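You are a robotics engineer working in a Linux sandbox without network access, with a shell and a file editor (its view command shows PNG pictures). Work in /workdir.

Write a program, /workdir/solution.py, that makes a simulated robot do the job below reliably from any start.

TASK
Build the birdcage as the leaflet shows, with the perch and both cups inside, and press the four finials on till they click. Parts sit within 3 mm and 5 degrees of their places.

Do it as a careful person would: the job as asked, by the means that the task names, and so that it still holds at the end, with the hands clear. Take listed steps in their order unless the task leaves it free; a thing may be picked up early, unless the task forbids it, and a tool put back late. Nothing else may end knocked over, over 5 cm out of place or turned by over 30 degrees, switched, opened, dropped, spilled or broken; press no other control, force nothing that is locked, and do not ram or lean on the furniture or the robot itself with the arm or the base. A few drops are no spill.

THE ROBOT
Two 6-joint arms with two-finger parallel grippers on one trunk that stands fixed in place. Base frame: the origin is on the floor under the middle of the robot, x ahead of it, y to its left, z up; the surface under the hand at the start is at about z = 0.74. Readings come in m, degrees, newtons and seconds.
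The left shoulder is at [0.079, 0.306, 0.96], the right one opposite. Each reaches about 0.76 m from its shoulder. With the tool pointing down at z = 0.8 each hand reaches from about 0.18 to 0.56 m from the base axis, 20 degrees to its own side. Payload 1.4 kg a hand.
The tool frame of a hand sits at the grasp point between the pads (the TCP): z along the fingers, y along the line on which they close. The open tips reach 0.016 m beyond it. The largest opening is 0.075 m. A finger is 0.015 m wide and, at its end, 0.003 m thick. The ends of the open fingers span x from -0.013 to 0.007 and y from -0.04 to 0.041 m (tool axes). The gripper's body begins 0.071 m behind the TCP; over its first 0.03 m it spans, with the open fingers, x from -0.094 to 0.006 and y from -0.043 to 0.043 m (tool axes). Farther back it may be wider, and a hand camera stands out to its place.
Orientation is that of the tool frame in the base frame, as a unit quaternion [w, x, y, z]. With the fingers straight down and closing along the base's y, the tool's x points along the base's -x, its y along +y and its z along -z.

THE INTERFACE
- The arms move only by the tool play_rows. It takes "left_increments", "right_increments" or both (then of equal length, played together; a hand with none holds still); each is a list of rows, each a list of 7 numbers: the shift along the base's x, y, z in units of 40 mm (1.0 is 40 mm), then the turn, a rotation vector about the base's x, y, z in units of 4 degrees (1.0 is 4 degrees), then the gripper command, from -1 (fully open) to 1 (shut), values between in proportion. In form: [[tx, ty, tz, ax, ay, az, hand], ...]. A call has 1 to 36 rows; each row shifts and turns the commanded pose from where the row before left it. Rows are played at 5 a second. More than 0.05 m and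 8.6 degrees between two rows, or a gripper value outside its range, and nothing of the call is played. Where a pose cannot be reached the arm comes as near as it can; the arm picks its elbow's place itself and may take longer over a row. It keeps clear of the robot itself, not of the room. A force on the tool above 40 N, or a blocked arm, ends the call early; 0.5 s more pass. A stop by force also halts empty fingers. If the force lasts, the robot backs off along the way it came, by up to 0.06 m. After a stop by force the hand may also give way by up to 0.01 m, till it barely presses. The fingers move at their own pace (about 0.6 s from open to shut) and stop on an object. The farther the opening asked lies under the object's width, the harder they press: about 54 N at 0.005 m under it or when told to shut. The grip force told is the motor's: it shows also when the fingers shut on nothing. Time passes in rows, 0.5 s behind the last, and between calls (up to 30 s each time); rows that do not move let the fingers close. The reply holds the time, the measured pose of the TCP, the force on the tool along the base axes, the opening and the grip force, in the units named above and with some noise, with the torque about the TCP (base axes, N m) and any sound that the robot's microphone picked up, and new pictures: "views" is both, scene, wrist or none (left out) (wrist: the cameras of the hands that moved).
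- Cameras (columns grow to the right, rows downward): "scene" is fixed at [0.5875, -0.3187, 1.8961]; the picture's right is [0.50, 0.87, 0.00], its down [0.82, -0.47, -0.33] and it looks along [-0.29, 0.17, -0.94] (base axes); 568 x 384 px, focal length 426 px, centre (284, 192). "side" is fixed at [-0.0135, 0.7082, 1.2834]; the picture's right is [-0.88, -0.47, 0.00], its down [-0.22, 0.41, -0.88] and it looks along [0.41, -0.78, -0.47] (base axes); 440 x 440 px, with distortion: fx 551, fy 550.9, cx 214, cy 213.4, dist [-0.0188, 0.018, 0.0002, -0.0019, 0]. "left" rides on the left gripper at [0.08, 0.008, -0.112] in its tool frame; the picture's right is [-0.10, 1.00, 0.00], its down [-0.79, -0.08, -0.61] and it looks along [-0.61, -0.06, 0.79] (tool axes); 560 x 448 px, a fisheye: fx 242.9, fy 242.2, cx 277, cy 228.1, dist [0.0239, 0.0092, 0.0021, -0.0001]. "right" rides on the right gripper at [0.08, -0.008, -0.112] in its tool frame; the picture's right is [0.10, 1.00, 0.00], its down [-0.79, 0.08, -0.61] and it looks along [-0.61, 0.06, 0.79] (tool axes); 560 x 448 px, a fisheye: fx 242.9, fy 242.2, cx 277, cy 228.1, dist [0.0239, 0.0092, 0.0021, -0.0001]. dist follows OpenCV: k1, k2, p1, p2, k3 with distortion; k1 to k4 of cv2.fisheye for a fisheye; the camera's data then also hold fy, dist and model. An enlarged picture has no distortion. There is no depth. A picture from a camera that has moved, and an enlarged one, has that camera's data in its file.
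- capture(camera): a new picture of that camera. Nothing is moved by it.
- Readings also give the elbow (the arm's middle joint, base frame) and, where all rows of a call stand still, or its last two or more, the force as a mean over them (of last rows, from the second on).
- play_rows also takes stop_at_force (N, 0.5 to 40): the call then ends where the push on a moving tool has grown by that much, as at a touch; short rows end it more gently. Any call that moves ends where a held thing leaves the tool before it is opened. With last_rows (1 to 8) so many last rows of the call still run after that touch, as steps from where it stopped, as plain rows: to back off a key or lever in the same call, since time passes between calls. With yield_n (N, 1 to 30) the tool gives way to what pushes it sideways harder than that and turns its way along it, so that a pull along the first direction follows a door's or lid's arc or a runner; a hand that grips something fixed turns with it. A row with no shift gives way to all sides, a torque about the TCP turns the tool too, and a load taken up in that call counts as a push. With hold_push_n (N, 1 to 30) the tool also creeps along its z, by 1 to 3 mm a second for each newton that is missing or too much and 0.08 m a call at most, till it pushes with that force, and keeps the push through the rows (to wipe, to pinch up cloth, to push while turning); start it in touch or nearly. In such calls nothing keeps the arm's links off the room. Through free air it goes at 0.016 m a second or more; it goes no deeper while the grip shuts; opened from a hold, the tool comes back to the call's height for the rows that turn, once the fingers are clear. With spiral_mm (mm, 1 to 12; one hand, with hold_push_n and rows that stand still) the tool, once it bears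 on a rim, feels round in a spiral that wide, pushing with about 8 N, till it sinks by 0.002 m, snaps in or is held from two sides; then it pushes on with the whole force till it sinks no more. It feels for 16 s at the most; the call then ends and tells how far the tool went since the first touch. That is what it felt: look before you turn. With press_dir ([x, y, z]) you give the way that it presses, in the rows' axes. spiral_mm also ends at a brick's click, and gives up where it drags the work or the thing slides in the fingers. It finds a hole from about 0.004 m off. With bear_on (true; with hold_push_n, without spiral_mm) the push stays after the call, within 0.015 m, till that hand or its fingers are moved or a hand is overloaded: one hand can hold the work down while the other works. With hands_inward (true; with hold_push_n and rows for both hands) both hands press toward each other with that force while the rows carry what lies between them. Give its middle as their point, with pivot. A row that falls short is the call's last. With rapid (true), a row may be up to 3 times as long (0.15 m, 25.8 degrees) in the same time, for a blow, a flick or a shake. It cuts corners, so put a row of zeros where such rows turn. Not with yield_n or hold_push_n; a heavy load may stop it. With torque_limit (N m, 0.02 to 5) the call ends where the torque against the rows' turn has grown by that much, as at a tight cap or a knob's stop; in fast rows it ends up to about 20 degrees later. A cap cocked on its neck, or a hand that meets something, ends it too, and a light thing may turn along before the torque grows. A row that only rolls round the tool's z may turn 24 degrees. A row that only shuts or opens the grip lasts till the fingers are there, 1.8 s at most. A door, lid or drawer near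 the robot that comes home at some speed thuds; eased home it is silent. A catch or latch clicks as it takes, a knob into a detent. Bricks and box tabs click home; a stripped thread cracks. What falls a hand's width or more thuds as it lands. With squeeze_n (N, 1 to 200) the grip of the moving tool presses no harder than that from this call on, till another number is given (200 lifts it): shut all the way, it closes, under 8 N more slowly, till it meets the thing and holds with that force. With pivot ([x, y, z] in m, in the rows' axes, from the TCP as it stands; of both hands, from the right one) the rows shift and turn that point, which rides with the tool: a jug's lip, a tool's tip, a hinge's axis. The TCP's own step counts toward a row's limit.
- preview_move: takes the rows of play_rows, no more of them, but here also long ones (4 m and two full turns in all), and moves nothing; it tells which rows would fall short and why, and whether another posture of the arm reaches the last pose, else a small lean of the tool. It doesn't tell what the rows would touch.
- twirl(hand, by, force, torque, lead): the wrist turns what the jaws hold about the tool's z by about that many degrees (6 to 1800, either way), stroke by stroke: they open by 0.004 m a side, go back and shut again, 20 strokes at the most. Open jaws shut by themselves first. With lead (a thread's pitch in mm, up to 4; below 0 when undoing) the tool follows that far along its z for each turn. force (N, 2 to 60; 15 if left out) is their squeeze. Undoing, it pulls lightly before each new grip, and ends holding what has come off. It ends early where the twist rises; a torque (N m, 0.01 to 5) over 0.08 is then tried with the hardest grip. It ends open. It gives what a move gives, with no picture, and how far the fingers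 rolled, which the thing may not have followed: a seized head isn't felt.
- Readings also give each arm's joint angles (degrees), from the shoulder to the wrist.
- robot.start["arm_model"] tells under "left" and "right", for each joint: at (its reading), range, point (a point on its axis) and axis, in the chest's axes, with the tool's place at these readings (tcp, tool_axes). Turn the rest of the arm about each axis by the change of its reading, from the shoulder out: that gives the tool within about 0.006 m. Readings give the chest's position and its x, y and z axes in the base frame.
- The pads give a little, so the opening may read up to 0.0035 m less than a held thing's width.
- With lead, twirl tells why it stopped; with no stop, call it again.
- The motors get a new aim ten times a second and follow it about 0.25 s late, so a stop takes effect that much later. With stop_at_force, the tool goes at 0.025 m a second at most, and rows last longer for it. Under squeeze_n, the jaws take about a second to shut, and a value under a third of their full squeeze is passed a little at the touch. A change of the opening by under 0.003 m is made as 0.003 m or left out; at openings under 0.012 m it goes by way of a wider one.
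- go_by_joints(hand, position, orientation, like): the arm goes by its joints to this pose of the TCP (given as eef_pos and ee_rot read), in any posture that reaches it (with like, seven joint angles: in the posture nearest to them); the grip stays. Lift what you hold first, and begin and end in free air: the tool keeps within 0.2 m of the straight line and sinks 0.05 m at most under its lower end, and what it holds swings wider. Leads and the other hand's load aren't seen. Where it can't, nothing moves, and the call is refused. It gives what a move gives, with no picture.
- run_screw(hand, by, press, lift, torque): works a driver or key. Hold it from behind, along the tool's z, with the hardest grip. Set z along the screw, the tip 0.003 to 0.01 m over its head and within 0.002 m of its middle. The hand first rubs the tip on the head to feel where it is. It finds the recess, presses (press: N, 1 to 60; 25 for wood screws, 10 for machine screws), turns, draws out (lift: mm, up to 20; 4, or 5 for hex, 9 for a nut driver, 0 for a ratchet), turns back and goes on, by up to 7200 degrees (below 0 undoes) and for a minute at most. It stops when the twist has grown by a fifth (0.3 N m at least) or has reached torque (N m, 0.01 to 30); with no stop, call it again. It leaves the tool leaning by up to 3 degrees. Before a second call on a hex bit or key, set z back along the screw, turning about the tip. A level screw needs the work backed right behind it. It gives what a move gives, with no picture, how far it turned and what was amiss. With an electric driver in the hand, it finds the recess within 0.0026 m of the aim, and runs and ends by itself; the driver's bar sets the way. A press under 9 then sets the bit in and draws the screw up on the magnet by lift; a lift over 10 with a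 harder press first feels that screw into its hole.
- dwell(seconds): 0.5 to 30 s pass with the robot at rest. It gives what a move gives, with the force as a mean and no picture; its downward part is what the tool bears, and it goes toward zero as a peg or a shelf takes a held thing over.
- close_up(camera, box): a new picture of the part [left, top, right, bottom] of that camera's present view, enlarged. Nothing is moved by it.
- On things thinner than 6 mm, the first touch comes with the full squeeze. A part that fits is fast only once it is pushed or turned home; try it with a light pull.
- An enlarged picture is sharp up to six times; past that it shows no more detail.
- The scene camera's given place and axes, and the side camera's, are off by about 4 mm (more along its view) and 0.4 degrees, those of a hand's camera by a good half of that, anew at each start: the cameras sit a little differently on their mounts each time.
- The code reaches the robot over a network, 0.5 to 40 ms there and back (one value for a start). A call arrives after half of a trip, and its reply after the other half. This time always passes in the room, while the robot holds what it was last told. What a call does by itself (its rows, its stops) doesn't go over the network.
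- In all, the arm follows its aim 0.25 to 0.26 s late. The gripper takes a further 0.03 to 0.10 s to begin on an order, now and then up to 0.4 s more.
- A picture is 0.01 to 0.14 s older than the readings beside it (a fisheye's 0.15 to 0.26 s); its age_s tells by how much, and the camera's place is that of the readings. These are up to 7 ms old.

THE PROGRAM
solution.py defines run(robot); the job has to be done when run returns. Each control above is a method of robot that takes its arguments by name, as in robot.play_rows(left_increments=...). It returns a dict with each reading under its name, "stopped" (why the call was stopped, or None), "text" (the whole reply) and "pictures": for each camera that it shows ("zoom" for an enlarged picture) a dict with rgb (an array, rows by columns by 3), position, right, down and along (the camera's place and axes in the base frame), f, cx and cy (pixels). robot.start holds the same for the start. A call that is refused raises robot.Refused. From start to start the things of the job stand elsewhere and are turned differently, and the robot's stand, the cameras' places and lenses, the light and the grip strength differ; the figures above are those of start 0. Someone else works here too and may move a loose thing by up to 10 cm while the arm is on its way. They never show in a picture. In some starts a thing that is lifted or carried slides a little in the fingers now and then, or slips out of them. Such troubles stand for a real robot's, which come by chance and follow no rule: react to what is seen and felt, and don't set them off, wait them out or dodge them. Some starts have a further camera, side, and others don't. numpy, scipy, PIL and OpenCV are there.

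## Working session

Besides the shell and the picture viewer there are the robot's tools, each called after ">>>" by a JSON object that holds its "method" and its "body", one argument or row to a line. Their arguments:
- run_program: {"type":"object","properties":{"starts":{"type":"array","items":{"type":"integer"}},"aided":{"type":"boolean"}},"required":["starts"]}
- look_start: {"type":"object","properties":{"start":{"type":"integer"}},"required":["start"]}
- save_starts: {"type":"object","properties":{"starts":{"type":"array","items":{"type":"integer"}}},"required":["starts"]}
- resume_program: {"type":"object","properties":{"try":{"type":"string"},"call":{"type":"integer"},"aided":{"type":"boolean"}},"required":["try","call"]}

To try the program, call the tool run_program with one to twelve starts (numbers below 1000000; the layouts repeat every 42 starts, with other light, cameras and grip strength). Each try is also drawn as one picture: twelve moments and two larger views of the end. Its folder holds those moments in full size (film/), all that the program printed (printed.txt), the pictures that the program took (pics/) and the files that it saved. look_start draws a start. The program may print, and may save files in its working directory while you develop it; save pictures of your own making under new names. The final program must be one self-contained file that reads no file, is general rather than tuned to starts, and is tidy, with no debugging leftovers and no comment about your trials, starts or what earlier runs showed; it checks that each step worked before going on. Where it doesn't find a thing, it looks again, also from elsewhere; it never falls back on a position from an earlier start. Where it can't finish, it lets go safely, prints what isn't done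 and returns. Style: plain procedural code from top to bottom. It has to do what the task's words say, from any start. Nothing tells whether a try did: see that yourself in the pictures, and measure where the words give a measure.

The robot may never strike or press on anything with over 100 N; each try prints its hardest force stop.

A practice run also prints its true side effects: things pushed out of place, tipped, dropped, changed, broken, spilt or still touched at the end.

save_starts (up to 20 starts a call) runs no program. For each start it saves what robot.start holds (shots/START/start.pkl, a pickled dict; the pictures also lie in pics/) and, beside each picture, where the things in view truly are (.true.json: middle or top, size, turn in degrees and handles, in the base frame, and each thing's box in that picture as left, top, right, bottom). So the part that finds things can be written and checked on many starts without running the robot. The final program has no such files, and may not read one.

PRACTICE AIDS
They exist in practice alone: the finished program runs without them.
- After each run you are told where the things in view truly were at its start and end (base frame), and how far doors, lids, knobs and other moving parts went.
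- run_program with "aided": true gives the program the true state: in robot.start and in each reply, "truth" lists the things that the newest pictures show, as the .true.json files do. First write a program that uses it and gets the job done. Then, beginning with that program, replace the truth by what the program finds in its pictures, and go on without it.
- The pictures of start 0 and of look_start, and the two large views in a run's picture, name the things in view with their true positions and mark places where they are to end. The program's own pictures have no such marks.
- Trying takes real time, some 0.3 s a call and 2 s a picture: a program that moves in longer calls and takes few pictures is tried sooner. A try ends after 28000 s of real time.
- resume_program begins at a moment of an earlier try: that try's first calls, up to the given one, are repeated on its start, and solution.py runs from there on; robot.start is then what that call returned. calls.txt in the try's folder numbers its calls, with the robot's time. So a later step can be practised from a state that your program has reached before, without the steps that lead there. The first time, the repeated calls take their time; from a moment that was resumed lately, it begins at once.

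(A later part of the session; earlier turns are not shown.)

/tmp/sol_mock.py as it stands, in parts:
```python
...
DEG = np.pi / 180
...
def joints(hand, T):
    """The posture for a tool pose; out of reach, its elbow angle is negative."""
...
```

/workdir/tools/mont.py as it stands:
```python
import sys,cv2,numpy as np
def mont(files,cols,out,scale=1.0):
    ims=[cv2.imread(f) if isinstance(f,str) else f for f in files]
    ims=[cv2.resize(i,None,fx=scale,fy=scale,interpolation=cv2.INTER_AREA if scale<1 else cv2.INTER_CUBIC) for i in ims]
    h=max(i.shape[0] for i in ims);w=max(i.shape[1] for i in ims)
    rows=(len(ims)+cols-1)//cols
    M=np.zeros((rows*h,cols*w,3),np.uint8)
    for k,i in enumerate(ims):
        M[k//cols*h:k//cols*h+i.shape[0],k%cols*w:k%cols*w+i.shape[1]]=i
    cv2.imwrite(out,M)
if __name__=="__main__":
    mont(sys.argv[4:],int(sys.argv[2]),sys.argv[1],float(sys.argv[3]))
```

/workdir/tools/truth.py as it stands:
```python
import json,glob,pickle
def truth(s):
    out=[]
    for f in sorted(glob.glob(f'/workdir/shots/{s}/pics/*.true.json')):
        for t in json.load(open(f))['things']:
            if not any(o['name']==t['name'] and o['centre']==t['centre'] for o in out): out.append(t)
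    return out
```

```bash
cd /workdir; cat src/70_planning.py src/90_job.py
```

```text
# ---------------------------------------------------------------- choosing grasps and places

HOVER = 0.05        # how far over a thing the open hand stops to look at it
CLEAR = 0.025       # how far over its seat's mouth a part is brought
TILTS = np.array([pointing(0, tilt) for tilt in np.arange(-180, 180, 5) * DEG])


def grasps_of(name, T):
    """Tool poses in a thing's frame that close about level and come from above while it stands at T."""
    grip = grip_of(name)
    yaws = np.array([shift(grip['point']) @ turn(yaw * Z) for yaw in grip['yaws']])
    grasps = np.vstack(yaws[:, None] @ TILTS @ shift(-grip['pad']))
    tools = T @ grasps
    return grasps[(np.abs(tools[:, 2, 1]) < 0.27) & (tools[:, 2, 2] < -0.55)]


def ease(hand, tools, height):
    """How well tool poses, and the way up from them, suit an arm; below -5 they cannot be taken."""
    free = np.minimum(leeway(posture(hand, tools)), leeway(posture(hand, shift(height * Z) @ tools)))
    tilt = np.arctan2(-tools[..., 2, 0], -tools[..., 2, 2])
    score = np.minimum(free / (25 * DEG), 1) - 0.5 * (tilt / (45 * DEG) - 0.25) ** 2 - 2 * np.abs(tools[..., 2, 1])
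    return np.where((free > 4 * DEG) & (np.abs(tilt) < 56 * DEG), score, -9)


def roominess(hand, tools, height, opening, bodies):
    """The same for the room round the hand."""
    lifts = np.array([shift(h * Z) for h in np.linspace(0, height, int(height / 0.03) + 2)])
    room = room_for(hand, posture(hand, lifts[:, None] @ tools), opening, bodies).min(0)
    return np.where(room > 2.5 * MM, np.minimum(room / (8 * MM), 1), -9)


def plan_move(name, goals, drop, costs=0.0):
    """The best hand, grasp and goal for lifting a thing and lowering it by so much to a goal."""
    start, goals, opening, plans = THINGS[name], np.array(goals), grip_of(name)['opening'], []
    for hand in ARMS:
        grasps = grasps_of(name, start)
        grasps = grasps[ease(hand, start @ grasps, HOVER) > -5]
        score = ease(hand, start @ grasps, HOVER) + ease(hand, goals[:, None] @ grasps, drop) - np.reshape(costs, (-1, 1))
        useful = np.nonzero(score.max(0) > -5)[0]
        if not len(useful):
            continue
        bodies = obstacles(name) if name == 'floor' else obstacles()
        score[:, useful] += roominess(hand, start @ grasps[useful], HOVER, opening, bodies)
        order = np.argsort(-score, axis=None)[:min((score > -4).sum(), 3000)]
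        for first in range(0, len(order), 200):
            goal, grasp = np.unravel_index(order[first:first + 200], score.shape)
            total = score[goal, grasp] + roominess(hand, goals[goal] @ grasps[grasp], drop, opening, obstacles(name))
            k = total.argmax()
            if total[k] > -4:
                plans.append({'score': total[k], 'name': name, 'hand': hand, 'grasp': grasps[grasp[k]],
                              'goal': goals[goal[k]]})
                break
    return best_of(plans)


def best_of(plans):
    return max(filter(None, plans), key=lambda plan: plan['score'], default=None)


def approach_of(name):
    """How high over its seat a part arrives: a panel has to pass the posts' pins too."""
    return grip_of(name)['depth'] + CLEAR + (0.015 if name in PANELS else 0)


def reach(name, floors):
    """For floor poses and each of a part's seats, how well the best grasp suits both taking and fitting."""
    goals = floors[:, None, None] @ SEATS[kind_of(name)]
    result = np.full(goals.shape[:3], -9.0)
    for hand in ARMS:
        grasps = grasps_of(name, THINGS[name])
        taking = ease(hand, THINGS[name] @ grasps, HOVER)
        for grasp, score in zip(grasps[taking > -5], taking[taking > -5]):
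            result = np.maximum(result, np.minimum(score, ease(hand, goals @ grasp, approach_of(name))))
    return result.max(-1)


def worst_reach(names, floors, free):
    """How well like parts can be shared out among these seats, judged by the hardest one."""
    table = [reach(name, floors) for name in names]
    return np.max([np.min([np.ones(len(floors))] + [row[:, k] for row, k in zip(table, order)], 0)
                   for order in itertools.permutations(free, len(names))], 0)


def free_seats(name):
    taken = [T[:3, 3] for T in PLACED.values()] + [np.ones(3)]
    return [k for k, seat in enumerate(SEATS[kind_of(name)]) if norm(taken - seat[0, :3, 3]).min() > MM]


@contextlib.contextmanager
def imagining(floor, placed):
    """Plan as if the floor lay at this pose with these further parts, as {name: seat}, built in."""
    saved = dict(THINGS), dict(PLACED)
    PLACED.update(placed)
    THINGS.update({name: floor @ seat for name, seat in PLACED.items()}, floor=floor)
    yield
    for table, entries in zip((THINGS, PLACED), saved):
        table.clear()
        table.update(entries)


def rehearse(names, known):
    """Plans that fit all these parts, in the order whose hardest move is the easiest; none if they cannot be."""
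    key = tuple((name, *free_seats(name)) for name in names)
    if key not in known:
        orders, floor = [], THINGS['floor']
        for name, k in [(name, k) for name in names for k in free_seats(name)]:
            plan = plan_move(name, floor @ SEATS[kind_of(name)][k], approach_of(name))
            if plan:
                with imagining(floor, {name: inv(floor) @ plan['goal']}):
                    orders.append([plan] + rehearse([like for like in names if like != name], known))
        known[key] = max((plans for plans in orders if len(plans) == len(names)), key=merit, default=[])
    return known[key]


def merit(plans):
    scores = [plan['score'] for plan in plans] or [-9]
    return min(scores) + 0.1 * np.mean(scores)


def footprint(T, margin):
    """The floor's place and the room round it, as a body."""
    return bulk(((-106 - margin, -81 - margin, 0), (106 + margin, 81 + margin, 200))), T


def floor_places():
    """Poses in front of the robot where the floor would be clear of all big things."""
    floors = np.array([place(x, y, TABLE, yaw * DEG) for x in np.arange(0.28, 0.43, 0.02)
                       for y in np.arange(-0.2, 0.15, 0.02) for yaw in range(0, 360, 15)])
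    balls = carried(floors, part_balls(SHAPES['floor']))
    room = gap(balls, bodies_of(name for name in THINGS if name not in ['floor', *CUPS, *FINIALS]))
    return floors[(room > 0.018) & (balls[..., 0].min(1) > 0.215)]


def rehearse_cage(floor):
    """The merit of the hardest step of building the cage on a floor that lies at this pose."""
    placed, merits = {}, []
    for step in (['perch'], POSTS, PANELS[:3], ['door panel'], ['roof']):
        with imagining(floor, placed):
            plans = rehearse(step, {})
        placed.update({plan['name']: inv(floor) @ plan['goal'] for plan in plans})
        merits.append(merit(plans))
    return min(merits)


def work_place():
    """Where the floor should lie so that the arms can bring every part to its seat."""
    floors = floor_places()
    score = worst_reach(POSTS, floors, range(4))
    best = np.argsort(-score)[:150]
    floors, score = floors[best], score[best]
    for names in (['perch'], ['long panel'], ['door panel'], ['short panel 1', 'short panel 2'], ['roof']):
        score = np.minimum(score, worst_reach(names, floors, range(len(names))))
    score = np.minimum(score, [handiness(FINIALS[0], shift(-0.25 * Y) @ T[None], T)[0] for T in floors])
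    score += [0.1 * np.clip((plan_move('floor', [T], 0.03) or {'score': 0})['score'] / 3, 0, 1) for T in floors]
    rehearsed = []
    for k in np.argsort(-score)[:10]:
        rehearsed.append((rehearse_cage(floors[k]), k))
        if max(rehearsed)[0] > 3.7 - 0.15 * len(rehearsed):
            break
    if max(rehearsed)[0] < -5:
        raise Trouble('there is no place to build the cage')
    return floors[max(rehearsed)[1]]


def plan_floor(goal):
    """Bring the floor to its place, or as near to it as one grasp allows."""
    floors = floor_places()
    floors = floors[gap(carried(floors, part_balls(SHAPES['floor'])), bodies_of(CUPS + FINIALS)) > 0.012]
    costs = 1.5 + 4 * norm(floors[:, :3, 3] - goal[:3, 3]) + 0.7 * norm(floors[:, :3, 0] - goal[:3, 0])
    return plan_move('floor', [goal, *floors], 0.03, np.r_[0, costs])


def handiness(name, spots, floor):
    """How well a round part could be brought from each of these spots to the hardest of its seats."""
    grasps = np.array([[shift(grip_of(name)['point']) @ pointing(yaw * DEG, tilt * DEG) for yaw in range(0, 360, 30)]
                       for tilt in (0, 15, 30, 45)])
    result = []
    for hand in ARMS:
        taking = ease(hand, spots[:, None, None] @ grasps, HOVER).max(-1)
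        fitting = ease(hand, floor @ SEATS[kind_of(name)][:, :1, None] @ grasps, approach_of(name)).max(-1)
        result.append(np.minimum(taking[:, None], fitting).max(-1))
    return np.max(result, 0).min(-1)


def room_round(name, floor):
    """What a small part has to keep out of: a cup the floor's place, a finial also the cage's shadow."""
    return footprint(floor, 70 if name in FINIALS else 15)


def lies(name):
    return THINGS[name][2, 2] < 0.7


def awkward(name, floor):
    """Whether a cup or a finial has to be moved before it can be fitted."""
    T = THINGS[name]
    near = gap(carried(T, part_balls(shape_of(name))), [room_round(name, floor)]) < 0
    return lies(name) or near or handiness(name, T[None], floor)[0] < 0.2


def plan_aside(name, floor):
    """Stand a cup or a finial on an open, handy spot; a finial that is hard to stand up is first laid handier."""
    spots = np.array([place(x, y, TABLE) for x in np.arange(0.24, 0.56, 0.04) for y in np.arange(-0.6, 0.45, 0.04)])
    balls = carried(spots, np.array([[0, 0, 0, 0.03]]))
    room = gap(balls, bodies_of(other for other in THINGS if other != name))
    free = (room > 0.012) & (gap(balls, [room_round(name, floor)]) > 0)
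    spots, room = spots[free], room[free]
    cost = 0.5 * norm(spots[:, :3, 3] - THINGS[name][:3, 3]) + 8 * np.maximum(0.04 - room, 0)
    cost += np.minimum(2 * (0.7 - np.minimum(handiness(name, spots, floor), 0.7)), 2)
    spots = np.vstack(spots[:, None] @ [turn(yaw * DEG * Z) for yaw in range(0, 360, 30)])
    cost = np.repeat(cost, 12)
    leans = np.array([0, 10, 20] if lies(name) else [0]) * DEG
    rests = np.array([shift(0, 0, 9 * MM * np.sin(lean)) @ turn(lean * Y) for lean in leans])
    plan = plan_move(name, np.vstack(spots[:, None] @ rests), 0.03, np.ravel(cost[:, None] + 2 * leans))
    if not lies(name) or plan and plan['score'] > 1.5:
        return plan
    steep = [grasp for grasp in grasps_of(name, LYING) if grasp[2, 2] < -0.6]
    handy = np.max([ease(hand, (spots @ LYING)[:, None] @ steep, HOVER).max(-1) for hand in ARMS], 0)
    return best_of([plan, plan_move(name, spots @ LYING, 0.03, 0.8 + cost + 2 * (1 - np.maximum(handy, -1)))])
# ---------------------------------------------------------------- the job

STEPS = [CUPS, ['perch'], POSTS, PANELS[:3], ['door panel'], ['roof'], FINIALS]


def learn_arms(robot):
    rack = ['rack', *IN_RACK]
    for hand, sights in (('right', [['floor'], ['roof'], ['floor']]), ('left', [['floor'], rack, rack, ['floor']])):
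        park(robot, other(hand))
        calibrate(robot, hand, [(names, 2) for names in sights])


def deliver(robot, hand):
    """Bring a hand's load where its plan says; after three failures, back to where it came from."""
    plan = ARMS[hand]['plan']
    plan['tries'] += 1
    if plan['tries'] > 3:
        put_down(robot, hand, plan['start'])
    elif 'seat' in plan:
        fit_load(robot, hand, plan['seat'])
    else:
        put_down(robot, hand, plan['goal'])


def carry_out(robot, plan):
    take(robot, plan)
    deliver(robot, plan['hand'])


def lay_floor(robot, goal, moves):
    """One move toward laying the floor at its place, with the small parts standing clear; true when it is so."""
    names = [name for name in moves if moves[name] < 5 and awkward(name, goal)]
    plan = next(filter(None, (plan_aside(name, goal) for name in names)), None)
    if plan:
        moves[plan['name']] += 1
    elif norm(THINGS['floor'][:3, 3] - goal[:3, 3]) < 0.012 and angle(THINGS['floor'][:3, 0], goal[:3, 0]) < 6 * DEG:
        return True
    else:
        survey(robot, anew=True)
        if any(moves[name] < 5 and awkward(name, goal) and name not in names for name in moves):
            return False
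        plan = plan_floor(goal)
    if not plan:
        raise Trouble('the floor cannot be brought to its place')
    carry_out(robot, plan)
    return False


def add_one(robot, step):
    """One move toward fitting these parts; true when all of them are in."""
    names = [name for name in step if name not in PLACED]
    if not names:
        return True
    if names[0] in CUPS + FINIALS:
        plan = best_of(plan_move(name, THINGS['floor'] @ np.vstack(SEATS[kind_of(name)][free_seats(name)]),
                                 approach_of(name)) for name in names[:1] if not lies(name))
    else:
        plan = next(iter(rehearse(names, {})), None)
    if plan:
        plan['seat'] = inv(THINGS['floor']) @ plan['goal']
    elif names[0] in CUPS + FINIALS:
        plan = plan_aside(names[0], THINGS['floor'])
    if not plan:
        raise Trouble('out of reach: ' + ', '.join(names))
    carry_out(robot, plan)
    return False


def persist(robot, action, *arguments):
    """Repeat an action till it gives a result; after a mishap, back off, look round and finish what was begun."""
    mishaps = 0
    for _ in range(40):
        try:
            for hand in ARMS if mishaps else []:
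                draw_back(robot, hand)
            survey(robot)
            for hand in [hand for hand in ARMS if ARMS[hand]['load']]:
                deliver(robot, hand)
                survey(robot)
            result = action(robot, *arguments)
            if result is not False:
                return result
            mishaps = 0
        except (Trouble, robot.Refused) as trouble:
            mishaps += 1
            if mishaps > 6:
                raise Trouble(str(trouble))
    raise Trouble('the work makes no headway')


def run(robot):
    wake(robot)
    try:
        persist(robot, learn_arms)
        persist(robot, lay_floor, work_place(), dict.fromkeys(FINIALS + CUPS, 0))
        for step in STEPS:
            persist(robot, add_one, step)
    except Trouble as trouble:
        print(f'Given up: {trouble}. Not fitted:', ', '.join(name for step in STEPS for name in step if name not in PLACED))
    for hand in ARMS:
        draw_back(robot, hand)
        park(robot, hand)
```

```bash
cd /workdir; cat src/75_handling.py src/80_fitting.py
```

```text
# ---------------------------------------------------------------- taking and setting down

def settle(robot, hand, T, tolerance):
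    """Creep to a true tool pose against the joints' friction."""
    for _ in range(3):
        if norm(true_tool(hand)[:3, 3] - T[:3, 3]) > tolerance:
            play(robot, hand, [aimed(hand) + 0.6 * (posture(hand, T) - joints(hand, ARMS[hand]['read']))])


def commanded(hand):
    return true_tool(hand, aimed(hand))


def nudge(robot, hand, move, step=0.01, **options):
    """Move the commanded pose by a motion of the world, which keeps its lead over the friction."""
    T = commanded(hand)
    return play(robot, hand, paced(hand, [aimed(hand), *posture(hand, between(T, move @ T, 4))], step), **options)


def press_down(robot, hand, depth, force):
    """Lower the hand by up to this depth, in small steps, till it bears with this force."""
    for step in np.diff(np.linspace(0, depth, int(np.ceil(max(depth, 0) / 0.003)) + 1)):
        if ARMS[hand]['force'][2] > force:
            break
        if play(robot, hand, posture(hand, between(commanded(hand), shift(-step * Z) @ commanded(hand), 2))):
            break


def unload(robot, hand):
    """Take back the push that the soft joints store."""
    if ARMS[hand]['force'][2] > 4:
        nudge(robot, hand, shift((ARMS[hand]['force'][2] - 2) / STIFFNESS * Z), 0.005)


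def see(robot, hand, names, slack):
    """Find things with a hand's camera, small ones also in a close-up."""
    cam, points = snapshot(robot, hand), corners_of(bodies_of(names))
    cams = [cam] if np.ptp(points, axis=0).max() > 0.06 else [cam, enlarged(robot, hand, cam, points)]
    if not locate(hand, cams, names, slack):
        lose(names[0])


def see_rest(robot, hand, name, T):
    """Look closely at how a small part near this pose rests on the table; gives its pose, or None."""
    rests = rests_of(name)[1]
    guess = place(*apply(T, grip_of(name)['point'])[:2], TABLE, yaw_of(T))
    share, k, found = examine(robot, hand, snapshot(robot, hand), guess, [[(shape_of(name), rest)] for rest in rests])
    return found @ rests[k] if share > 0.45 else None


def lose(name):
    """Forget a thing that is not where it was, so that it is looked for anew."""
    for gone in cage() if name == 'floor' else [name] if name not in IN_RACK else []:
        del THINGS[gone]
    raise Trouble(f'the {name} is not where it was')


def cage():
    return ['floor', *PLACED]


def see_load(hand, cams, shifts=(1, 0.3, 1), turns=(0.5, 1, 0.5), drops=()):
    """Find how the load sits between the fingers; it may also have slid down by about one of the drops."""
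    name, held = ARMS[hand]['load']
    tool = true_tool(hand)
    twists, screens = freedom(tool @ shift(grip_of(name)['pad']), shifts, turns), [PLATFORM] + bodies_of(THINGS)
    found = fit(cams, load_bodies(hand), twists, screens)
    for drop in drops:
        lower = [(part, shift(-drop * Z) @ T) for part, T in load_bodies(hand)]
        slid = fit(cams, lower, np.vstack([twists, np.r_[4 * MM * Z, 0, 0, 0]]), screens)
        if slid['share'] > found['share'] + 0.05:
            found = dict(slid, move=slid['move'] @ shift(-drop * Z))
    if found['share'] > 0.3:
        ARMS[hand]['load'] = (name, inv(tool) @ found['move'] @ tool @ held)


def check_load(hand, cams):
    see_load(hand, cams, (1.5, 0.3, 1.5), (0.7, 1.5, 0.7), (0.008, 0.018))


def take(robot, plan):
    """Come down on a thing, looking on the way, grip it and lift it."""
    name, hand, grasp = plan['name'], plan['hand'], plan['grasp']
    arm, grip = ARMS[hand], grip_of(name)
    park(robot, other(hand))
    arm['grip'] = 1 - 2 * grip['opening'] / WIDEST
    travel(robot, hand, posture(hand, shift(HOVER * Z) @ THINGS[name] @ grasp))
    if name in FINIALS:
        expected = THINGS.pop(name)
        seen = see_rest(robot, hand, name, expected)
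        if seen is not None:
            THINGS[name] = seen
        if seen is None or angle(seen[:3, 2], expected[:3, 2]) > 20 * DEG:
            raise Trouble(f'the {name} does not lie as it seemed')
    beside = [n for n in ['rack', *IN_RACK] if name in IN_RACK and n in THINGS and n != name and n not in PLACED]
    see(robot, hand, [name] + beside, 2.5)
    line(robot, hand, shift(0.022 * Z) @ THINGS[name] @ grasp)
    see(robot, hand, [name], 1.0)
    line(robot, hand, THINGS[name] @ grasp, 0.01)
    settle(robot, hand, THINGS[name] @ grasp, MM)
    held = inv(true_tool(hand)) @ THINGS[name]
    set_grip(robot, hand, 0, squeeze_n=grip['squeeze'])
    if not -4.5 * MM < arm['opening'] - grip['width'] < 2.5 * MM:
        set_grip(robot, hand, grip['opening'], squeeze_n=200)
        nudge(robot, hand, shift(HOVER * Z))
        lose(name)
    arm['load'] = (name, shift((held - inv(grasp))[:3, 3] * [1, 0, 1]) @ inv(grasp))
    arm['plan'] = dict(plan, start=THINGS.pop(name), tries=0)
    if nudge(robot, hand, shift(grip['lift'] * Z)):
        raise Trouble(f'the {name} does not lift')


def let_go(robot, hand, T):
    """Open the hand, leaving its load at T, and draw it up."""
    arm = ARMS[hand]
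    unload(robot, hand)
    name, arm['load'] = arm['load'][0], None
    THINGS[name] = T
    set_grip(robot, hand, grip_of(name)['opening'], squeeze_n=200)
    nudge(robot, hand, shift(0.03 * Z), 0.012)


def set_down(robot, hand, goal):
    """Carry the load to a place on the table and let it go there once it stands."""
    arm = ARMS[hand]
    travel(robot, hand, posture(hand, shift(0.03 * Z) @ goal @ inv(arm['load'][1])))
    check_load(hand, [snapshot(robot, hand)])
    line(robot, hand, shift(0.003 * Z) @ goal @ inv(arm['load'][1]), 0.008)
    press_down(robot, hand, 0.009, 3)
    let_go(robot, hand, goal)


def put_down(robot, hand, goal):
    """Set the load on the table, and look at how it has come to rest."""
    name = ARMS[hand]['load'][0]
    set_down(robot, hand, goal)
    if name in CUPS + FINIALS:
        seen = see_rest(robot, hand, name, THINGS.pop(name))
        if seen is not None:
            THINGS[name] = seen
    else:
        see(robot, hand, [name], 3)


def draw_back(robot, hand):
    """Raise a hand, with what it holds, till it is clear of everything."""
    arm = ARMS[hand]
    heights = np.arange(0, 0.2, 0.01)
    q = posture(hand, np.array([shift(h * Z) for h in heights]) @ commanded(hand))
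    count = np.argmax(np.r_[leeway(q) < 0, True])
    room = room_for(hand, q[:count], arm['opening'], surroundings(hand), arm['load']) if count else [0]
    height = heights[np.argmax(np.minimum(room, 0.012))]
    if height:
        nudge(robot, hand, shift(height * Z))


# ---------------------------------------------------------------- fitting parts into the cage

def entries_of(name, seat):
    """How a part enters its seat: its pose on the floor at each mouth, its point that leads, the post it meets."""
    depth = grip_of(name)['depth']
    if name not in PANELS:
        return [(shift(depth * Z) @ seat, np.array([0, 0, -depth if name in ['perch', *POSTS] else 0]), None)]
    half = shape_of(name)['blocks'][0, 1, 0]
    slant, result = turn(0.009 / (2 * half) * Y), []       # one corner goes into its groove 9 mm before the other
    for end in (1, -1):
        corner = end * half * X
        post = min(POSTS, key=lambda post: norm(PLACED[post][:3, 3] - apply(seat, corner)))
        result.append((seat @ shift(depth * Z + corner - end * 1.5 * MM * X) @ slant @ shift(-corner), corner, post))
    return result


def height_over(hand, pose, point=(0, 0, 0)):
    """How far a point of the load is above where it would be at this pose on the floor."""
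    return apply(load_pose(hand), point)[2] - apply(THINGS['floor'] @ pose, point)[2]


def see_cage(robot, eye, spot=None):
    """Find the cage with a hand's camera, with a close-up of a spot on it; gives the pictures."""
    cams = [snapshot(robot, eye)]
    if spot is not None:
        cams.append(enlarged(robot, eye, cams[0], apply(THINGS['floor'], spot) + 0.012 * np.vstack([np.eye(3), -np.eye(3)])))
    if not locate(eye, cams, cage(), 1.0, least=0.28):
        lose('floor')
    return cams


def miss(robot, hand, eye, pose, point, post):
    """Look how far sideways the load's leading point is off its mouth."""
    cams = see_cage(robot, eye, apply(pose, point) if eye == hand else None)
    if eye == hand:
        see_load(hand, cams)
    else:
        see_load(hand, cams, (2, 2, 2), (0.7, 0.7, 0.7))
    mouth = apply(THINGS['floor'] @ pose, point)
    if post:
        screens = bodies_of(name for name in cage() if name != post) + load_bodies(hand)
        found = fit(cams, bodies_of([post]), freedom(THINGS[post], (0.4, 0.4, 0.3), (0.3, 0.3, 1.5)), screens)
        mouth = apply(found['move'], mouth) if found['share'] > 0.35 else mouth
    off, view = apply(load_pose(hand), point) - mouth, cams[0]['T'][:3, 3] - mouth
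    if eye == hand and ARMS[hand]['force'][2] > 5 and abs(off[2]) < 3.5 * MM:
        return off - view * off[2] / view[2]        # it touches, so what seems to be height is distance from the eye
    return off * [1, 1, 0]


def peck(robot, hand, pose, point, sideways, up, down):
    """Lift the load, move it sideways, turn it about its point to match the pose, and lower it again."""
    T = commanded(hand) @ ARMS[hand]['load'][1]
    T = shift(sideways) @ about(apply(T, point), rotation_of(THINGS['floor'] @ pose @ inv(T))) @ commanded(hand)
    heights = np.r_[up, np.linspace(up, up - down, int(down / 0.0017) + 2)]
    play(robot, hand, posture(hand, np.array([shift(h * Z) @ T for h in heights])))


def feel_in(robot, hand, eye, pose, point, post):
    """Try again and again, looking at each miss, till the load's point sinks into its mouth."""
    arm, stray = ARMS[hand], np.zeros(3)
    sideways = -miss(robot, hand, eye, pose, point, post)
    up, down = 0.0, np.clip(height_over(hand, pose, point) + 0.002, 0, 0.008)
    for attempt in range(16):
        peck(robot, hand, pose, point, sideways, up, down)
        press_down(robot, hand, height_over(hand, pose, point) + 0.007, 7)
        if height_over(hand, pose, point) < -4.2 * MM:
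            return
        before, stray = stray, RNG.normal(size=3) * [1, 1, 0] * min(0.12 * attempt, 1) * MM
        sideways = stray - before - 0.8 * (miss(robot, hand, eye, pose, point, post) - before)
        up = 0.004 + max(arm['force'][2], 0) / STIFFNESS
        down = 0.007
    raise Trouble(f'the {arm["load"][0]} does not go in')


def slide_home(robot, hand, eye, seat):
    """Lower a part that has entered till it sits; where it sticks, ease it and line it up anew."""
    arm = ARMS[hand]
    for _ in range(5):
        height = height_over(hand, seat)
        if height > 0.02:
            lead = commanded(hand)[2, 3] - true_tool(hand)[2, 3]
            nudge(robot, hand, shift((height + lead) * Z) @ THINGS['floor'] @ seat @ inv(commanded(hand) @ arm['load'][1]))
            nudge(robot, hand, shift((0.006 - height) * Z), 0.008, stop_at_force=14)
        press_down(robot, hand, height_over(hand, seat) + 0.008, 11)
        unload(robot, hand)
        sideways = -miss(robot, hand, eye, seat, np.zeros(3), None)
        if height_over(hand, seat) < 2.5 * MM and norm(sideways) < 3 * MM:
            return
        peck(robot, hand, seat, np.zeros(3), sideways, 0.003, 0.002)
    raise Trouble(f'the {arm["load"][0]} does not go home')


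def press_till_click(robot, hand, seat):
    arm = ARMS[hand]
    arm['heard'] = ''
    for _ in range(14):
        if 'click' in arm['heard'].lower() or arm['force'][2] > 33:
            break
        press_down(robot, hand, 0.002, 33)
    if 'click' not in arm['heard'].lower():
        raise Trouble(f'the {arm["load"][0]} does not click')


def watch(robot, eye):
    """Have the free hand look at the top of the cage from the side."""
    options = viewpoints(eye, apply(THINGS['floor'], (0, 0, 0.15)), (0.2, 0.25, 0.3), 0.04, (45, 60, 75))
    if not len(options):
        raise Trouble(f'the {eye} hand gets no view of the cage')
    distance = norm(true_tool(eye, options)[:, :3, 3] - THINGS['floor'][:3, 3])
    travel(robot, eye, options[np.argmax(np.minimum(leeway(options), 0.4) - 2 * distance - 0.2 * np.abs(options[:, 5]))])


def sits(robot, hand, name):
    """Look whether a part that was let go is in its seat."""
    cams = see_cage(robot, hand)
    screens = bodies_of(other for other in cage() if other != name)
    found = fit(cams, bodies_of([name]), freedom(THINGS[name], (1, 1, 2), (0.7, 0.7, 2)), screens)
    middle = corners_of(bodies_of([name])).mean(0)
    return found['share'] > 0.3 and norm(apply(found['move'], middle) - middle) < 3 * MM


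def fit_load(robot, hand, seat):
    """Bring the load to its seat, which is given on the floor, and fit it there."""
    arm, name = ARMS[hand], ARMS[hand]['load'][0]
    eye = other(hand) if name == 'roof' else hand
    travel(robot, hand, posture(hand, shift(approach_of(name) * Z) @ THINGS['floor'] @ seat @ inv(arm['load'][1])))
    if eye == hand:
        check_load(hand, see_cage(robot, hand))
    else:
        check_load(hand, [snapshot(robot, hand)])
        watch(robot, eye)
        see_load(hand, see_cage(robot, eye), (4, 4, 4), (1, 1, 1))
    entries = entries_of(name, seat)
    line(robot, hand, shift((0.027 if name in PANELS else 0.007) * Z) @ THINGS['floor'] @ entries[0][0] @ inv(arm['load'][1]), 0.008)
    for entry in entries:
        feel_in(robot, hand, eye, *entry)
    if name in FINIALS:
        press_till_click(robot, hand, seat)
    else:
        slide_home(robot, hand, eye, seat)
    let_go(robot, hand, THINGS['floor'] @ seat)
    PLACED[name] = seat
    if not sits(robot, eye, name):
        print(f'the {name} does not seem to sit')
```

```bash
cd /workdir; cat tools/devtail.py tools/mock.py tools/dev.py tools/build.sh tools/lg.sh tools/mv.py tools/ed.py tools/mockall.sh
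```

```text
# ---- development recorder (never part of the final program)
import pickle, time, traceback, sys as _sys, os as _os
np.set_printoptions(precision=4, suppress=True, linewidth=220)
DEV = {'log': open('dev.txt', 'w'), 'n': 0, 'clock': 0, 'calls': 0, 'reply': None, 'moves': []}
def say(*a):
    print('%6.1f #%d' % (DEV['clock'], DEV['calls']), *a, file=DEV['log'], flush=True)
def off(A, B):
    return '%s %s' % (((A[:3, 3] - B[:3, 3]) / MM).round(1), (rotation_of(A @ inv(B)) / DEG).round(1))
class Rec:
    def __init__(s, r): s.r = r; s.start = r.start; s.Refused = r.Refused
    def __getattr__(s, k):
        def f(**kw):
            r = getattr(s.r, k)(**kw); DEV['calls'] += 1
            if 'clock' in r: DEV['clock'] = r['clock']; DEV['reply'] = r
            if r.get('truth'): DEV['truth'] = r['truth']
            t = r.get('text', '')
            extra = [l for l in t.split('\n') if l and not l.startswith(('clock', 'head pan', 'left_', 'right_', 'chest', 'stops so', 'left joints', 'right joints')) and k not in ('capture', 'close_up')]
            if 'left_force' in r: DEV['moves'].append((DEV['calls'], {h: (ARMS[h]['aim'].copy(), reading(r, h), r[h + '_force'], r[h + '_torque']) for h in ARMS}))
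            if r.get('stopped') or extra: say('!!', k, r.get('stopped'), extra)
            return r
        return f
_fit = fit
def fit(cams, bodies, twists, others=(), wide=True):
    f = _fit(cams, bodies, twists, others, wide)
    DEV['n'] += 1
    DEV.setdefault('fits', {})[DEV['n']] = ([dict({k: v for k, v in c.items() if k not in ('rgb', 'maps')}, sum=int(c['rgb'][::4, ::4].sum())) for c in cams], list(bodies), twists, list(others), wide, f)
    moved = [(p, f['move'] @ T) for p, T in bodies]
    ims = []
    for cam in cams:
        im = cam['rgb'][..., ::-1].copy()
        e = expected_edges(cam, moved, list(others) + cam.get('screens', []), np.eye(6))
        if len(e['pixels']):
            o, c = measure(cam, e, 1.5)
            for p, oo, cc in zip(e['pixels'].round().astype(int), o, c):
                im[p[1], p[0]:p[0] + 1 + (cam['model'] != 'fisheye')] = im[p[1] + (cam['model'] != 'fisheye'), p[0]:p[0] + 1 + (cam['model'] != 'fisheye')] = (0, 255, 0) if abs(oo) < .9 and cc > .4 else (255, 0, 255)
        ims.append(cv2.copyMakeBorder(im, 0, 560 - im.shape[0], 0, 0, 0) if len(cams) > 1 else im)
    cv2.imwrite('f%04d.jpg' % DEV['n'], np.hstack(ims), [1, 93, cv2.IMWRITE_JPEG_SAMPLING_FACTOR, cv2.IMWRITE_JPEG_SAMPLING_FACTOR_444])
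    kind = [k for k, v in SHAPES.items() if v is bodies[0][0]]
    say('  fit %d %s<%s %s x%d share %.2f n %d' % (DEV['n'], _sys._getframe(1).f_code.co_name, _sys._getframe(2).f_code.co_name, kind, len(cams), f['share'], f['count']), off(moved[0][1], bodies[0][1]))
    return f
def dump(name='state.pkl'):
    pickle.dump({'ARMS': ARMS, 'THINGS': THINGS}, open(name, 'wb'))
def checkpoint(label=''):
    say('CHECKPOINT', label); NOTES['label'] = label
    pickle.dump({k: globals()[k] for k in ('ARMS', 'THINGS', 'PLACED', 'NOTES') if k in globals()}, open('ck%d.pkl' % DEV['calls'], 'wb'))
def restore():
    if 'SAVED' not in globals(): return False
    import base64
    DEV['calls'] = SAVED_AT
    for k, v in pickle.loads(base64.b64decode(SAVED)).items():
        globals()[k].clear(); (globals()[k].update if isinstance(v, dict) else globals()[k].extend)(v)
    return True
def show_things():
    for n, T in THINGS.items():
        if n not in IN_RACK: say(n, T[:3, 3].round(4), round(yaw_of(T) / DEG, 1))
_run = run
def run(robot):
    t = time.process_time()
    try: _run(Rec(robot))
    except Exception:
        say(traceback.format_exc()); print(traceback.format_exc()[-250:] if 'Trouble' not in traceback.format_exc()[-200:] else traceback.format_exc().split('\n')[-2], end=' ')
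    dump(); pickle.dump(DEV['moves'], open('moves.pkl', 'wb')); pickle.dump(DEV.get('fits'), open('fits.pkl', 'wb')); say('cpu', time.process_time() - t); print('clock', DEV['clock'], 'calls', DEV['calls'], 'cpu %.0f' % (time.process_time() - t))
def _short(v):
    if isinstance(v, dict) and 'grasp' in v:
        h = v['hand']; return '%s %s %.2f %s>%s' % (v['name'], h, v['score'], (posture(h, THINGS[v['name']] @ v['grasp']) / DEG).round() if v['name'] in THINGS else '', (posture(h, v['goal'] @ v['grasp']) / DEG).round())
    if isinstance(v, np.ndarray): return (v / MM).round(2) if v.ndim == 1 else '%s/%.0f' % ((v[:3, 3] / MM).round(), yaw_of(v) / DEG)
    if isinstance(v, float): return round(v / MM, 1)
    return v
def _log(name, before=None, after=None):
    f = globals()[name]
    def g(*a, **k):
        if before: before(*a)
        r = f(*a, **k)
        if after: after(r, *a)
        return r
    globals()[name] = g
_st = lambda h, pose, point=(0, 0, 0): (((apply(load_pose(h), point) - apply(THINGS['floor'] @ pose, point)) / MM).round(1), (rotation_of(load_pose(h) @ inv(THINGS['floor'] @ pose)) / DEG).round(1), 'F', ARMS[h]['force'])
_log('take', lambda r, p: say('TAKE', _short(p), 'to', _short(p['goal'])), lambda _, r, p: say('held', ARMS[p['hand']]['opening'], ARMS[p['hand']]['force']))
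_log('work_place', None, lambda T: say('WORK', _short(T)))
_log('miss', None, lambda m, r, h, e, pose, point, post: say('miss', _short(m), post or '', *_st(h, pose, point)))
_log('feel_in', None, lambda m, r, h, e, pose, point, post: say('IN', *_st(h, pose, point)))
_log('let_go', lambda r, h, T: say('LETGO', ARMS[h]['load'][0], off(load_pose(h), T), ARMS[h]['force']))
_log('sits', None, lambda ok, r, h, n: say('SITS', n, ok))
_log('press_till_click', None, lambda _, r, h, s: say('CLICK', *_st(h, s)))
_log('add_one', lambda r, names: checkpoint(names[0]))
_log('lay_floor', lambda *a: checkpoint('lay'))
_log('learn_arms', lambda r: show_things())
_log('see_rest', None, lambda T, r, h, n, T0: say('REST', n, T is not None and (off(T, T0), 'lies' if T[2, 2] < .7 else 'stands')))
_cl = check_load
def check_load(hand, cams):
    a = load_pose(hand); _cl(hand, cams); say('load', off(load_pose(hand), a))
Trouble.__init__ = lambda s, m: say('TROUBLE', m)
_wake = wake
def wake(robot):
    if restore():
        for k in SKIP[:1 if NOTES['label'] == 'lay' else 3]: globals()[k] = lambda *a: None
    else: _wake(robot)
SKIP = ('learn_arms', 'lay_floor', 'work_place'); NOTES = {}
"""Kinematic stand-in for the robot: runs solution.py's logic with perfect vision. usage: mock.py [-v] starts..."""
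import sys,os,pickle,time,json
sys.path.insert(0,'/workdir/tools')
from truth import truth
verbose='-v' in sys.argv
os.makedirs('/tmp/mock%d'%os.getpid(),exist_ok=True); os.chdir('/tmp/mock%d'%os.getpid())
exec(compile(open('/tmp/sol_mock.py' if os.environ.get('OMP_NUM_THREADS') else '/workdir/solution.py').read(),'solution.py','exec'))
WID={'floor':.063,'roof':.026,'perch':.013,'post':.02,'finial':.018,'seed cup':.036,'water cup':.036}
class Mock:
    class Refused(Exception): pass
    def __init__(s,n):
        s.start=pickle.load(open(f'/workdir/shots/{n}/start.pkl','rb')); s.T={h:reading(s.start,h) for h in SIDE}; s.o={h:.075 for h in SIDE}; s.clock=0; s.pics=0; s.held={h:None for h in SIDE}
        s.m={h:inv(s.T[h])@camera(s.start['pictures'][h])['T'] for h in SIDE}
    def rep(s):
        r={'stopped':None,'text':'','clock':s.clock,'pictures':{}}
        for h,T in s.T.items(): r.update({h+'_eef_pos':T[:3,3],h+'_ee_rot':np.roll(Rotation.from_matrix(T[:3,:3]).as_quat(),1),h+'_opening':s.o[h],h+'_force':[0,0,0],h+'_torque':[0,0,0],h+'_gripper_force':0})
        return r
    def play_rows(s,**k):
        for h in SIDE:
            R=k.get(h+'_increments')
            if R is None: continue
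            assert 0<len(R)<=36; s.clock+=.2*len(R)+.5
            for r in np.array(R):
                assert norm(r[:3])*.04<=.05 and norm(r[3:6])*4<=8.6 and abs(r[6])<=1,r
                s.T[h]=shift(r[:3]*.04)@about(s.T[h][:3,3],r[3:6]*4*DEG)@s.T[h]
                assert leeway(joints(h,s.T[h]))>-1e-3,('limit',h,joints(h,s.T[h])/DEG)
                o=(1-r[6])/2*.075
                if s.held[h] and o>s.held[h]: s.held[h]=None
                if o<.001 and not s.held[h]:
                    c=[(gap(np.r_[apply(s.T[h],[0,0,.006]),0][None,None],bodies_of([n]))[0],n) for n in THINGS if n not in('rack','leaflet')]
                    d,n=min(c)
                    if d<.004: s.held[h]=WID.get(kind_of(n),.008)
                s.o[h]=s.held[h] or o
        r=s.rep()
        if any(ARMS[h]['load'] and 'finial' in ARMS[h]['load'][0] for h in SIDE) and s.T[h][2,3]>.89: r['text']='click'
        return r
    def pic(s,c):
        s.pics+=1; p=dict(s.start['pictures'][c])
        if c in SIDE: T=s.T[c]@s.m[c]; p.update(position=T[:3,3],right=T[:3,0],down=T[:3,1],along=T[:3,2])
        return p
    def capture(s,camera): return {'pictures':{camera:s.pic(camera)}}
    def close_up(s,camera,box): return {'pictures':{'zoom':s.pic(camera)}}
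    def dwell(s,seconds): s.clock+=seconds; return s.rep()
def fit(cams,bodies,twists,others=(),wide=True):
    return {'move':np.eye(4),'share':.9,'count':100,'twist':np.zeros(6),'unsure':twists*.2}
def lay(n):
    t=truth(n); W={}; g=lambda nm:[place(*x['centre'][:2],TABLE,x['yaw']*DEG) for x in t if x['name']==nm]
    W['floor']=g('cage floor')[0]; W['roof']=g('cage roof')[0]; W['rack']=g('door panel')[0]; W['leaflet']=W['rack']@place(.19,-.14,0)
    for c in('seed cup','water cup'):
        if g(c): W[c]=g(c)[0]
    F=[T@LYING for T in g('finial')]
    for nm,T in zip(FINIALS,F): W[nm]=T
    r=np.random.default_rng(n)
    for nm in FINIALS+['seed cup','water cup']:
        while nm not in W:
            T=place(r.uniform(.22,.6),r.uniform(-.4,.1),TABLE,r.uniform(0,7))
            if gap(np.r_[T[:3,3]+.01*Z,0][None,None],[(shape_of(k),v) for k,v in W.items()])[0]>.04: W[nm]=T@LYING if 'fin' in nm else T
    return W
def spot(robot,source,cam,names):
    for nm in names:
        if nm not in THINGS and nm in WORLD: THINGS[nm]=WORLD[nm]
def examine(robot,source,cam,guess,variants): return .9,0,guess
def see_rest(robot,hand,name,T):
    g=place(*apply(T,grip_of(name)['point'])[:2],TABLE,yaw_of(T))
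    return g if T[2,2]>.7 else T
LAST=[0]
_log('let_go',lambda r,h,T:LAST.__setitem__(0,T))
def checkpoint(label=''): pass
LOW=[]
_log('take',lambda r,p:LOW.append('%s:%.1f'%(p['name'],p['score'])) if p['score']<(2.6 if 'fin' not in p['name'] else 1) else 0)
NT=[0]
_log('take',lambda r,p:NT.__setitem__(0,NT[0]+1))
_log('work_place',None,lambda T:LOW.append(_short(T)))
_say=say
def say(*a):
    if verbose: print(*a)
for n in [int(a) for a in sys.argv[1:] if a[0]!='-']:
    WORLD=lay(n); m=Mock(n); DEV['calls']=0; print('start',n,end=': '); LOW.clear(); run(m); print('takes',NT[0],*LOW); sys.stdout.flush()
import glob,sys,pickle,time,json,os
sys.path.insert(0,'/workdir/tools')
for f in sorted(glob.glob('/workdir/src/*.py')): exec(compile(open(f).read(),f,'exec'))
from mont import mont
from truth import truth
np.set_printoptions(precision=4,suppress=True,linewidth=200)
def draw(cam,bodies,others=(),scale=1,im=None,col=(255,0,255),meas=False):
    if im is None: im=cv2.resize(cam['rgb'][...,::-1].copy(),None,fx=scale,fy=scale,interpolation=cv2.INTER_CUBIC)
    e=expected_edges(cam,list(bodies),list(others)+cam.get('screens',[]),np.eye(6))
    if not len(e['pixels']): return im
    o,c=measure(cam,e,2)
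    for p,oo,cc in zip(e['pixels'],o,c):
        k=col if not meas else ((0,255,0) if abs(oo)<.9 and cc>.4 else (0,0,255))
        x,y=((p+.5)*scale-.5).round().astype(int); im[max(y,0):y+1+(scale>1),max(x,0):x+1+(scale>1)]=k
    return im
_IDX={}
def refit(run,n):
    """inputs of fit number n of a run: cams,bodies,twists,others,wide,result"""
    run='/workdir/runs/'+run
    if run not in _IDX:
        _IDX[run]=(pickle.load(open(run+'/fits.pkl','rb')),{int(cv2.imread(f)[::4,::4].sum()):f for f in glob.glob(run+'/pics/*.png')})
    F,I=_IDX[run]; c,*rest=F[n]
    return ([dict(x,rgb=cv2.imread(I[x['sum']])[...,::-1].copy(),maps={}) for x in c],*rest)
#!/bin/bash
# build.sh -> final solution.py ; build.sh dev [exp.py [RUN CALL]] -> with recorder (experiment's run, checkpoint embedded)
cd /workdir
if [ "$1" = dev ]; then cat src/*.py $2 tools/devtail.py > solution.py
  if [ -n "$3" ]; then echo "SAVED_AT = $4; SAVED = '$(base64 -w0 runs/$3/ck$4.pkl)'" >> solution.py; fi
else cat src/*.py > solution.py; fi
python3 -c "import ast;ast.parse(open('/workdir/solution.py').read())"; wc -l solution.py
#!/bin/bash
# lg.sh RUN [from_call [to_call [f]]] : compact log (f = with fit lines)
grep -v "None \['head pan[^']*'\]$" /workdir/runs/$1/dev.txt | awk -v a=${2:-0} -v b=${3:-99999} -v f=${4:-0} '{c=substr($2,2)+0} c>=a&&c<=b&&!/CHECKPOINT/&&(f!="0"||!/  fit /){$1="";print}' | sed 's/\[ /[/g; s/ \]/]/g; s/\([0-9]\)\. /\1 /g; s/\([0-9]\)\.\]/\1]/g; s/\([ [-]\)0\./\1./g; s/np\.//g' | cut -c2-${W:-150}
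exec(open('/workdir/tools/dev.py').read())
run,h,a,b=sys.argv[1],sys.argv[2],int(sys.argv[3]),int(sys.argv[4]); z=None
np.set_printoptions(precision=1,suppress=True,linewidth=200)
for c,m in pickle.load(open(f'/workdir/runs/{run}/moves.pkl','rb')):
    if a<=c<=b:
        A,R,F,Q=m[h]; z=R[:3,3] if z is None else z
        print(c,'aim',(A[:3,3]-z)/MM,'at',(R[:3,3]-z)/MM,'rot',rotation_of(R@inv(A))/DEG,'F',*F)
import sys
def sub(f,a,b,n=1):
    f='/workdir/'+f; s=open(f).read()
    assert s.count(a)>=1,(f,a)
    assert n!=1 or s.count(a)==1,('multiple',f,a)
    open(f,'w').write(s.replace(a,b))
def func(f,name,new):
    """replace top-level function name by new text"""
    import re
    f='/workdir/'+f; s=open(f).read()
    m=re.search(r'^def %s\(.*?(?=^\S|\Z)'%name,s[:],re.S|re.M); a=m.start()
    m2=re.compile(r'^(?=\S)',re.M).search(s,a+1); b=m2.start() if m2 else len(s)
    open(f,'w').write(s[:a]+(new.strip('\n')+'\n\n\n' if new.strip() else '')+s[b:])
#!/bin/bash
cd /workdir; export OMP_NUM_THREADS=1 OPENBLAS_NUM_THREADS=1
cp solution.py /tmp/sol_mock.py; cp tools/mock.py /tmp/mock_copy.py
echo ${@:-$(seq 0 41)} | tr ' ' '\n' | xargs -P2 -I{} sh -c 'python3 /tmp/mock_copy.py {} 2>&1 | tr "\n" " " | cut -c1-330; echo' | grep --line-buffered .
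```

```bash
cd /workdir; grep -n "robot's body" runs/014_start7/dev.txt | head -3 | cut -c1-700; grep -n "robot's body" runs/014_start20/dev.txt | head -3 | cut -c1-700; grep -l "robot's body\|meet" runs/*/dev.txt; cat > /tmp/b.py <<'E'
exec(open('/workdir/tools/dev.py').read())
np.set_printoptions(precision=1,suppress=True,linewidth=200)
for run,h,a,b in (('014_start7','left',1036,1046),('014_start20','right',214,224)):
    for c,m in pickle.load(open(f'/workdir/runs/{run}/moves.pkl','rb')):
        if a<=c<=b:
            A,R,F,Q=m[h]; print(c,'aim',joints(h,A)/DEG,A[:3,3]*1000,'at',joints(h,R)/DEG,R[:3,3]*1000)
E
python3 /tmp/b.py
```

```text
1561:1329.6 #1041 !! play_rows None ["left hand out of reach, approached as far as the arm can: row 17 (row 17: the arm would meet the robot's body; short by 0.023 m and 6.0 degrees)", 'head pan, tilt: [-0.8, 63.3]']
1567:1330.9 #1043 !! play_rows None ["left hand out of reach, approached as far as the arm can: row 1 (row 1: the arm would meet the robot's body; short by 0.007 m and 2.0 degrees)", 'head pan, tilt: [-0.8, 63.3]']
1573:1332.1 #1045 !! play_rows None ["left hand out of reach, approached as far as the arm can: row 1 (row 1: the arm would meet the robot's body; short by 0.006 m and 2.0 degrees)", 'head pan, tilt: [-0.8, 63.3]']
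244: 340.3 #219 !! play_rows None ["right hand out of reach, approached as far as the arm can: row 8 (row 8: the arm would meet the robot's body; short by 0.003 m and 4.0 degrees)"]
272: 386.8 #258 !! play_rows None ["right hand out of reach, approached as far as the arm can: row 8 (row 8: the arm would meet the robot's body; short by 0.004 m and 5.0 degrees)"]
300: 433.9 #297 !! play_rows None ["right hand out of reach, approached as far as the arm can: row 8 (row 8: the arm would meet the robot's body; short by 0.004 m and 5.0 degrees)"]
runs/010_start24/dev.txt
runs/014_start20/dev.txt
runs/014_start7/dev.txt
1036 aim [ 60.1 -30.  110.   69.9  -0.1   0.2] [ 160.6  474.4 1060.1] at [ 60.6 -30.  110.1  69.6  -0.6   0.7] [ 160.1  475.5 1060.1]
1037 aim [ 60.1 -30.  110.   69.9  -0.1   0.2] [ 160.6  474.4 1060.1] at [ 60.6 -30.  110.1  69.6  -0.6   0.7] [ 160.1  475.5 1060.1]
1038 aim [ 60.1 -30.  110.   69.9  -0.1   0.2] [ 160.6  474.4 1060.1] at [ 60.6 -30.  110.1  69.6  -0.6   0.7] [ 160.1  475.5 1060.1]
1039 aim [ 60.1 -30.  110.   69.9  -0.1   0.2] [ 160.6  474.4 1060.1] at [ 60.6 -30.  110.1  69.6  -0.6   0.7] [ 160.1  475.5 1060.1]
1041 aim [-62.2 -64.4 150.3  31.8  14.5 -11.9] [ 188.   127.8 1003.1] at [-40.4 -58.7 142.8  38.8  12.   -9.9] [ 236.5  185.7 1016.4]
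1043 aim [-62.2 -64.4 150.3  31.8  14.5 -11.9] [ 188.   127.8 1003.1] at [-40.4 -58.7 142.8  38.8  11.9  -9.9] [ 236.2  185.1 1016.4]
1045 aim [-62.2 -64.4 150.3  31.8  14.5 -11.9] [ 188.   127.8 1003.1] at [-40.4 -58.7 142.8  38.8  11.9  -9.9] [ 236.2  185.1 1016.4]
1046 aim [-40.4 -58.7 142.8  38.8  11.9  -9.9] [ 236.2  185.1 1016.4] at [-40.5 -58.6 142.8  38.8  11.9 -10. ] [ 236.2  185.  1016.4]
219 aim [ -7.9 -31.7 139.6  55.9 -22.1  48.3] [ 225.7 -355.4  927.3] at [ -0.7 -31.8 139.5  56.6   9.5 -16.6] [ 216.8 -286.7  924.2]
220 aim [-60. -30. 110.  70.  -0.   0.] [ 160.5 -474.  1060.2] at [-59.7 -30.  110.   70.1  -0.2   0.1] [ 160.7 -473.6 1060.1]
```

```bash
cd /workdir; grep -n "CHECKPOINT" runs/014_start7/dev.txt | awk '{printf "%s %s%s; ", $(NF-2), $(NF-1), $NF}' | cut -c1-900; echo; W=170 tools/lg.sh 014_start7 | grep -A14 "TAKE \(seed\|water\) cup" | head -60
```

```text
#28 CHECKPOINTlay; #59 CHECKPOINTlay; #79 CHECKPOINTlay; #102 CHECKPOINTlay; #122 CHECKPOINTlay; #146 CHECKPOINTlay; #178 CHECKPOINTlay; #201 CHECKPOINTlay; #222 CHECKPOINTlay; #244 CHECKPOINTlay; #265 CHECKPOINTlay; #285 CHECKPOINTlay; #305 CHECKPOINTlay; #332 CHECKPOINTlay; CHECKPOINT seedcup; CHECKPOINT seedcup; CHECKPOINT seedcup; #404 CHECKPOINTperch; #433 CHECKPOINTperch; CHECKPOINT post1; CHECKPOINT post1; CHECKPOINT post1; CHECKPOINT post1; CHECKPOINT post1; CHECKPOINT longpanel; CHECKPOINT longpanel; CHECKPOINT longpanel; CHECKPOINT longpanel; CHECKPOINT longpanel; CHECKPOINT longpanel; CHECKPOINT doorpanel; CHECKPOINT doorpanel; #1030 CHECKPOINTroof; #1055 CHECKPOINTroof; #1079 CHECKPOINTroof; 

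#285 TAKE seed cup left 3.94 [-55 29 120 18 -4 17]>[-42 13 145 10 -6 30] to [240 160 740]/0
#295 held .0356 [.3 .4 -3]
#297 load [.6 -2.9 -1.1] [-1.3 -.3 -0]
#300 LETGO seed cup [1.3 -.8 -2.7] [.1 .2 .4] [-2.4 .2 8.1]
#305 REST seed cup ('[.6 .9 0] [0 0 -0]', 'stands')
#314 TAKE floor right 4.00 [35 40 100 33 -4 40]>[46 36 106 31 9 -42] to [320 -0 740]/0
#324 held .0627 [2.7 2.1 -6]
#326 load [-.1 .2 -.3] [-.1 .4 0]
#328 LETGO floor [-4.1 -2.1 1.4] [-.3 .7 .2] [.2 -2.3 4.1]
#332 TAKE seed cup left 4.00 [-43 13 145 12 -8 44]>[-61 37 100 33 -7 41] to [267 -30 756]/-15
#343 held .0351 [.2 -.3 -2.7]
#345 load [-.2 -.5 .2] [-.3 .1 -0]
#348 miss [-.32 -1.68 0] [-.3 -1.7 7.2] [-.3 .5 .2] F [-.2 1.6 .9]
#352 IN [-.3 -.3 -6.5] [-.2 0 0] F [-.5 .6 0]
#358 miss [-.31 -.17 -0] [-.3 -.2 -.9] [.4 -.1 -.1] F [-.3 1.2 4.6]
#358 LETGO seed cup [-.3 -.2 -.9] [.4 -.1 -.1] [-.3 1.2 4.6]
#362 SITS seed cup True
#362 TAKE water cup right 4.00 [3 36 109 33 12 -72]>[40 40 96 36 9 -33] to [367 -31 756]/-0
#374 held .0354 [2.8 -.3 -3]
#376 load [.3 .8 -.2] [.4 -.6 0]
#379 miss [.98 1.69 0] [1 1.7 8.1] [.8 -.4 -.3] F [-.2 -.3 -.5]
#382 IN [-.1 .7 -5.1] [.2 .2 -.3] F [.6 1.1 7]
#388 miss [1.52 4.04 -0] [1.5 4 -.3] [.5 -.3 -.1] F [0 2 4.5]
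#394 miss [1.25 3.14 -0] [1.2 3.1 -.3] [1 -.5 -.1] F [-1.2 1.7 4.2]
#400 miss [1.1 2.12 0] [1.1 2.2 -.1] [1.6 -.9 0] F [.6 2.8 5.2]
#400 LETGO water cup [1.1 2.2 -.1] [1.6 -.9 0] [.6 2.8 5.2]
#404 SITS water cup True
#404 TAKE perch left 4.00 [11 4 139 33 10 -81]>[-49 31 101 39 7 -51] to [317 15 764]/-0
#413 held .0112 [-.2 .1 -1.1]
#415 load [-.4 0 .1] [0 .5 .1]
#418 miss [.26 1.28 0] [.3 1.3 7.5] [.1 -.2 -.1] F [.8 -.3 1.5]
#422 IN [-.2 -.5 -6.5] [.2 -.3 -.3] F [.6 .4 .4]
```

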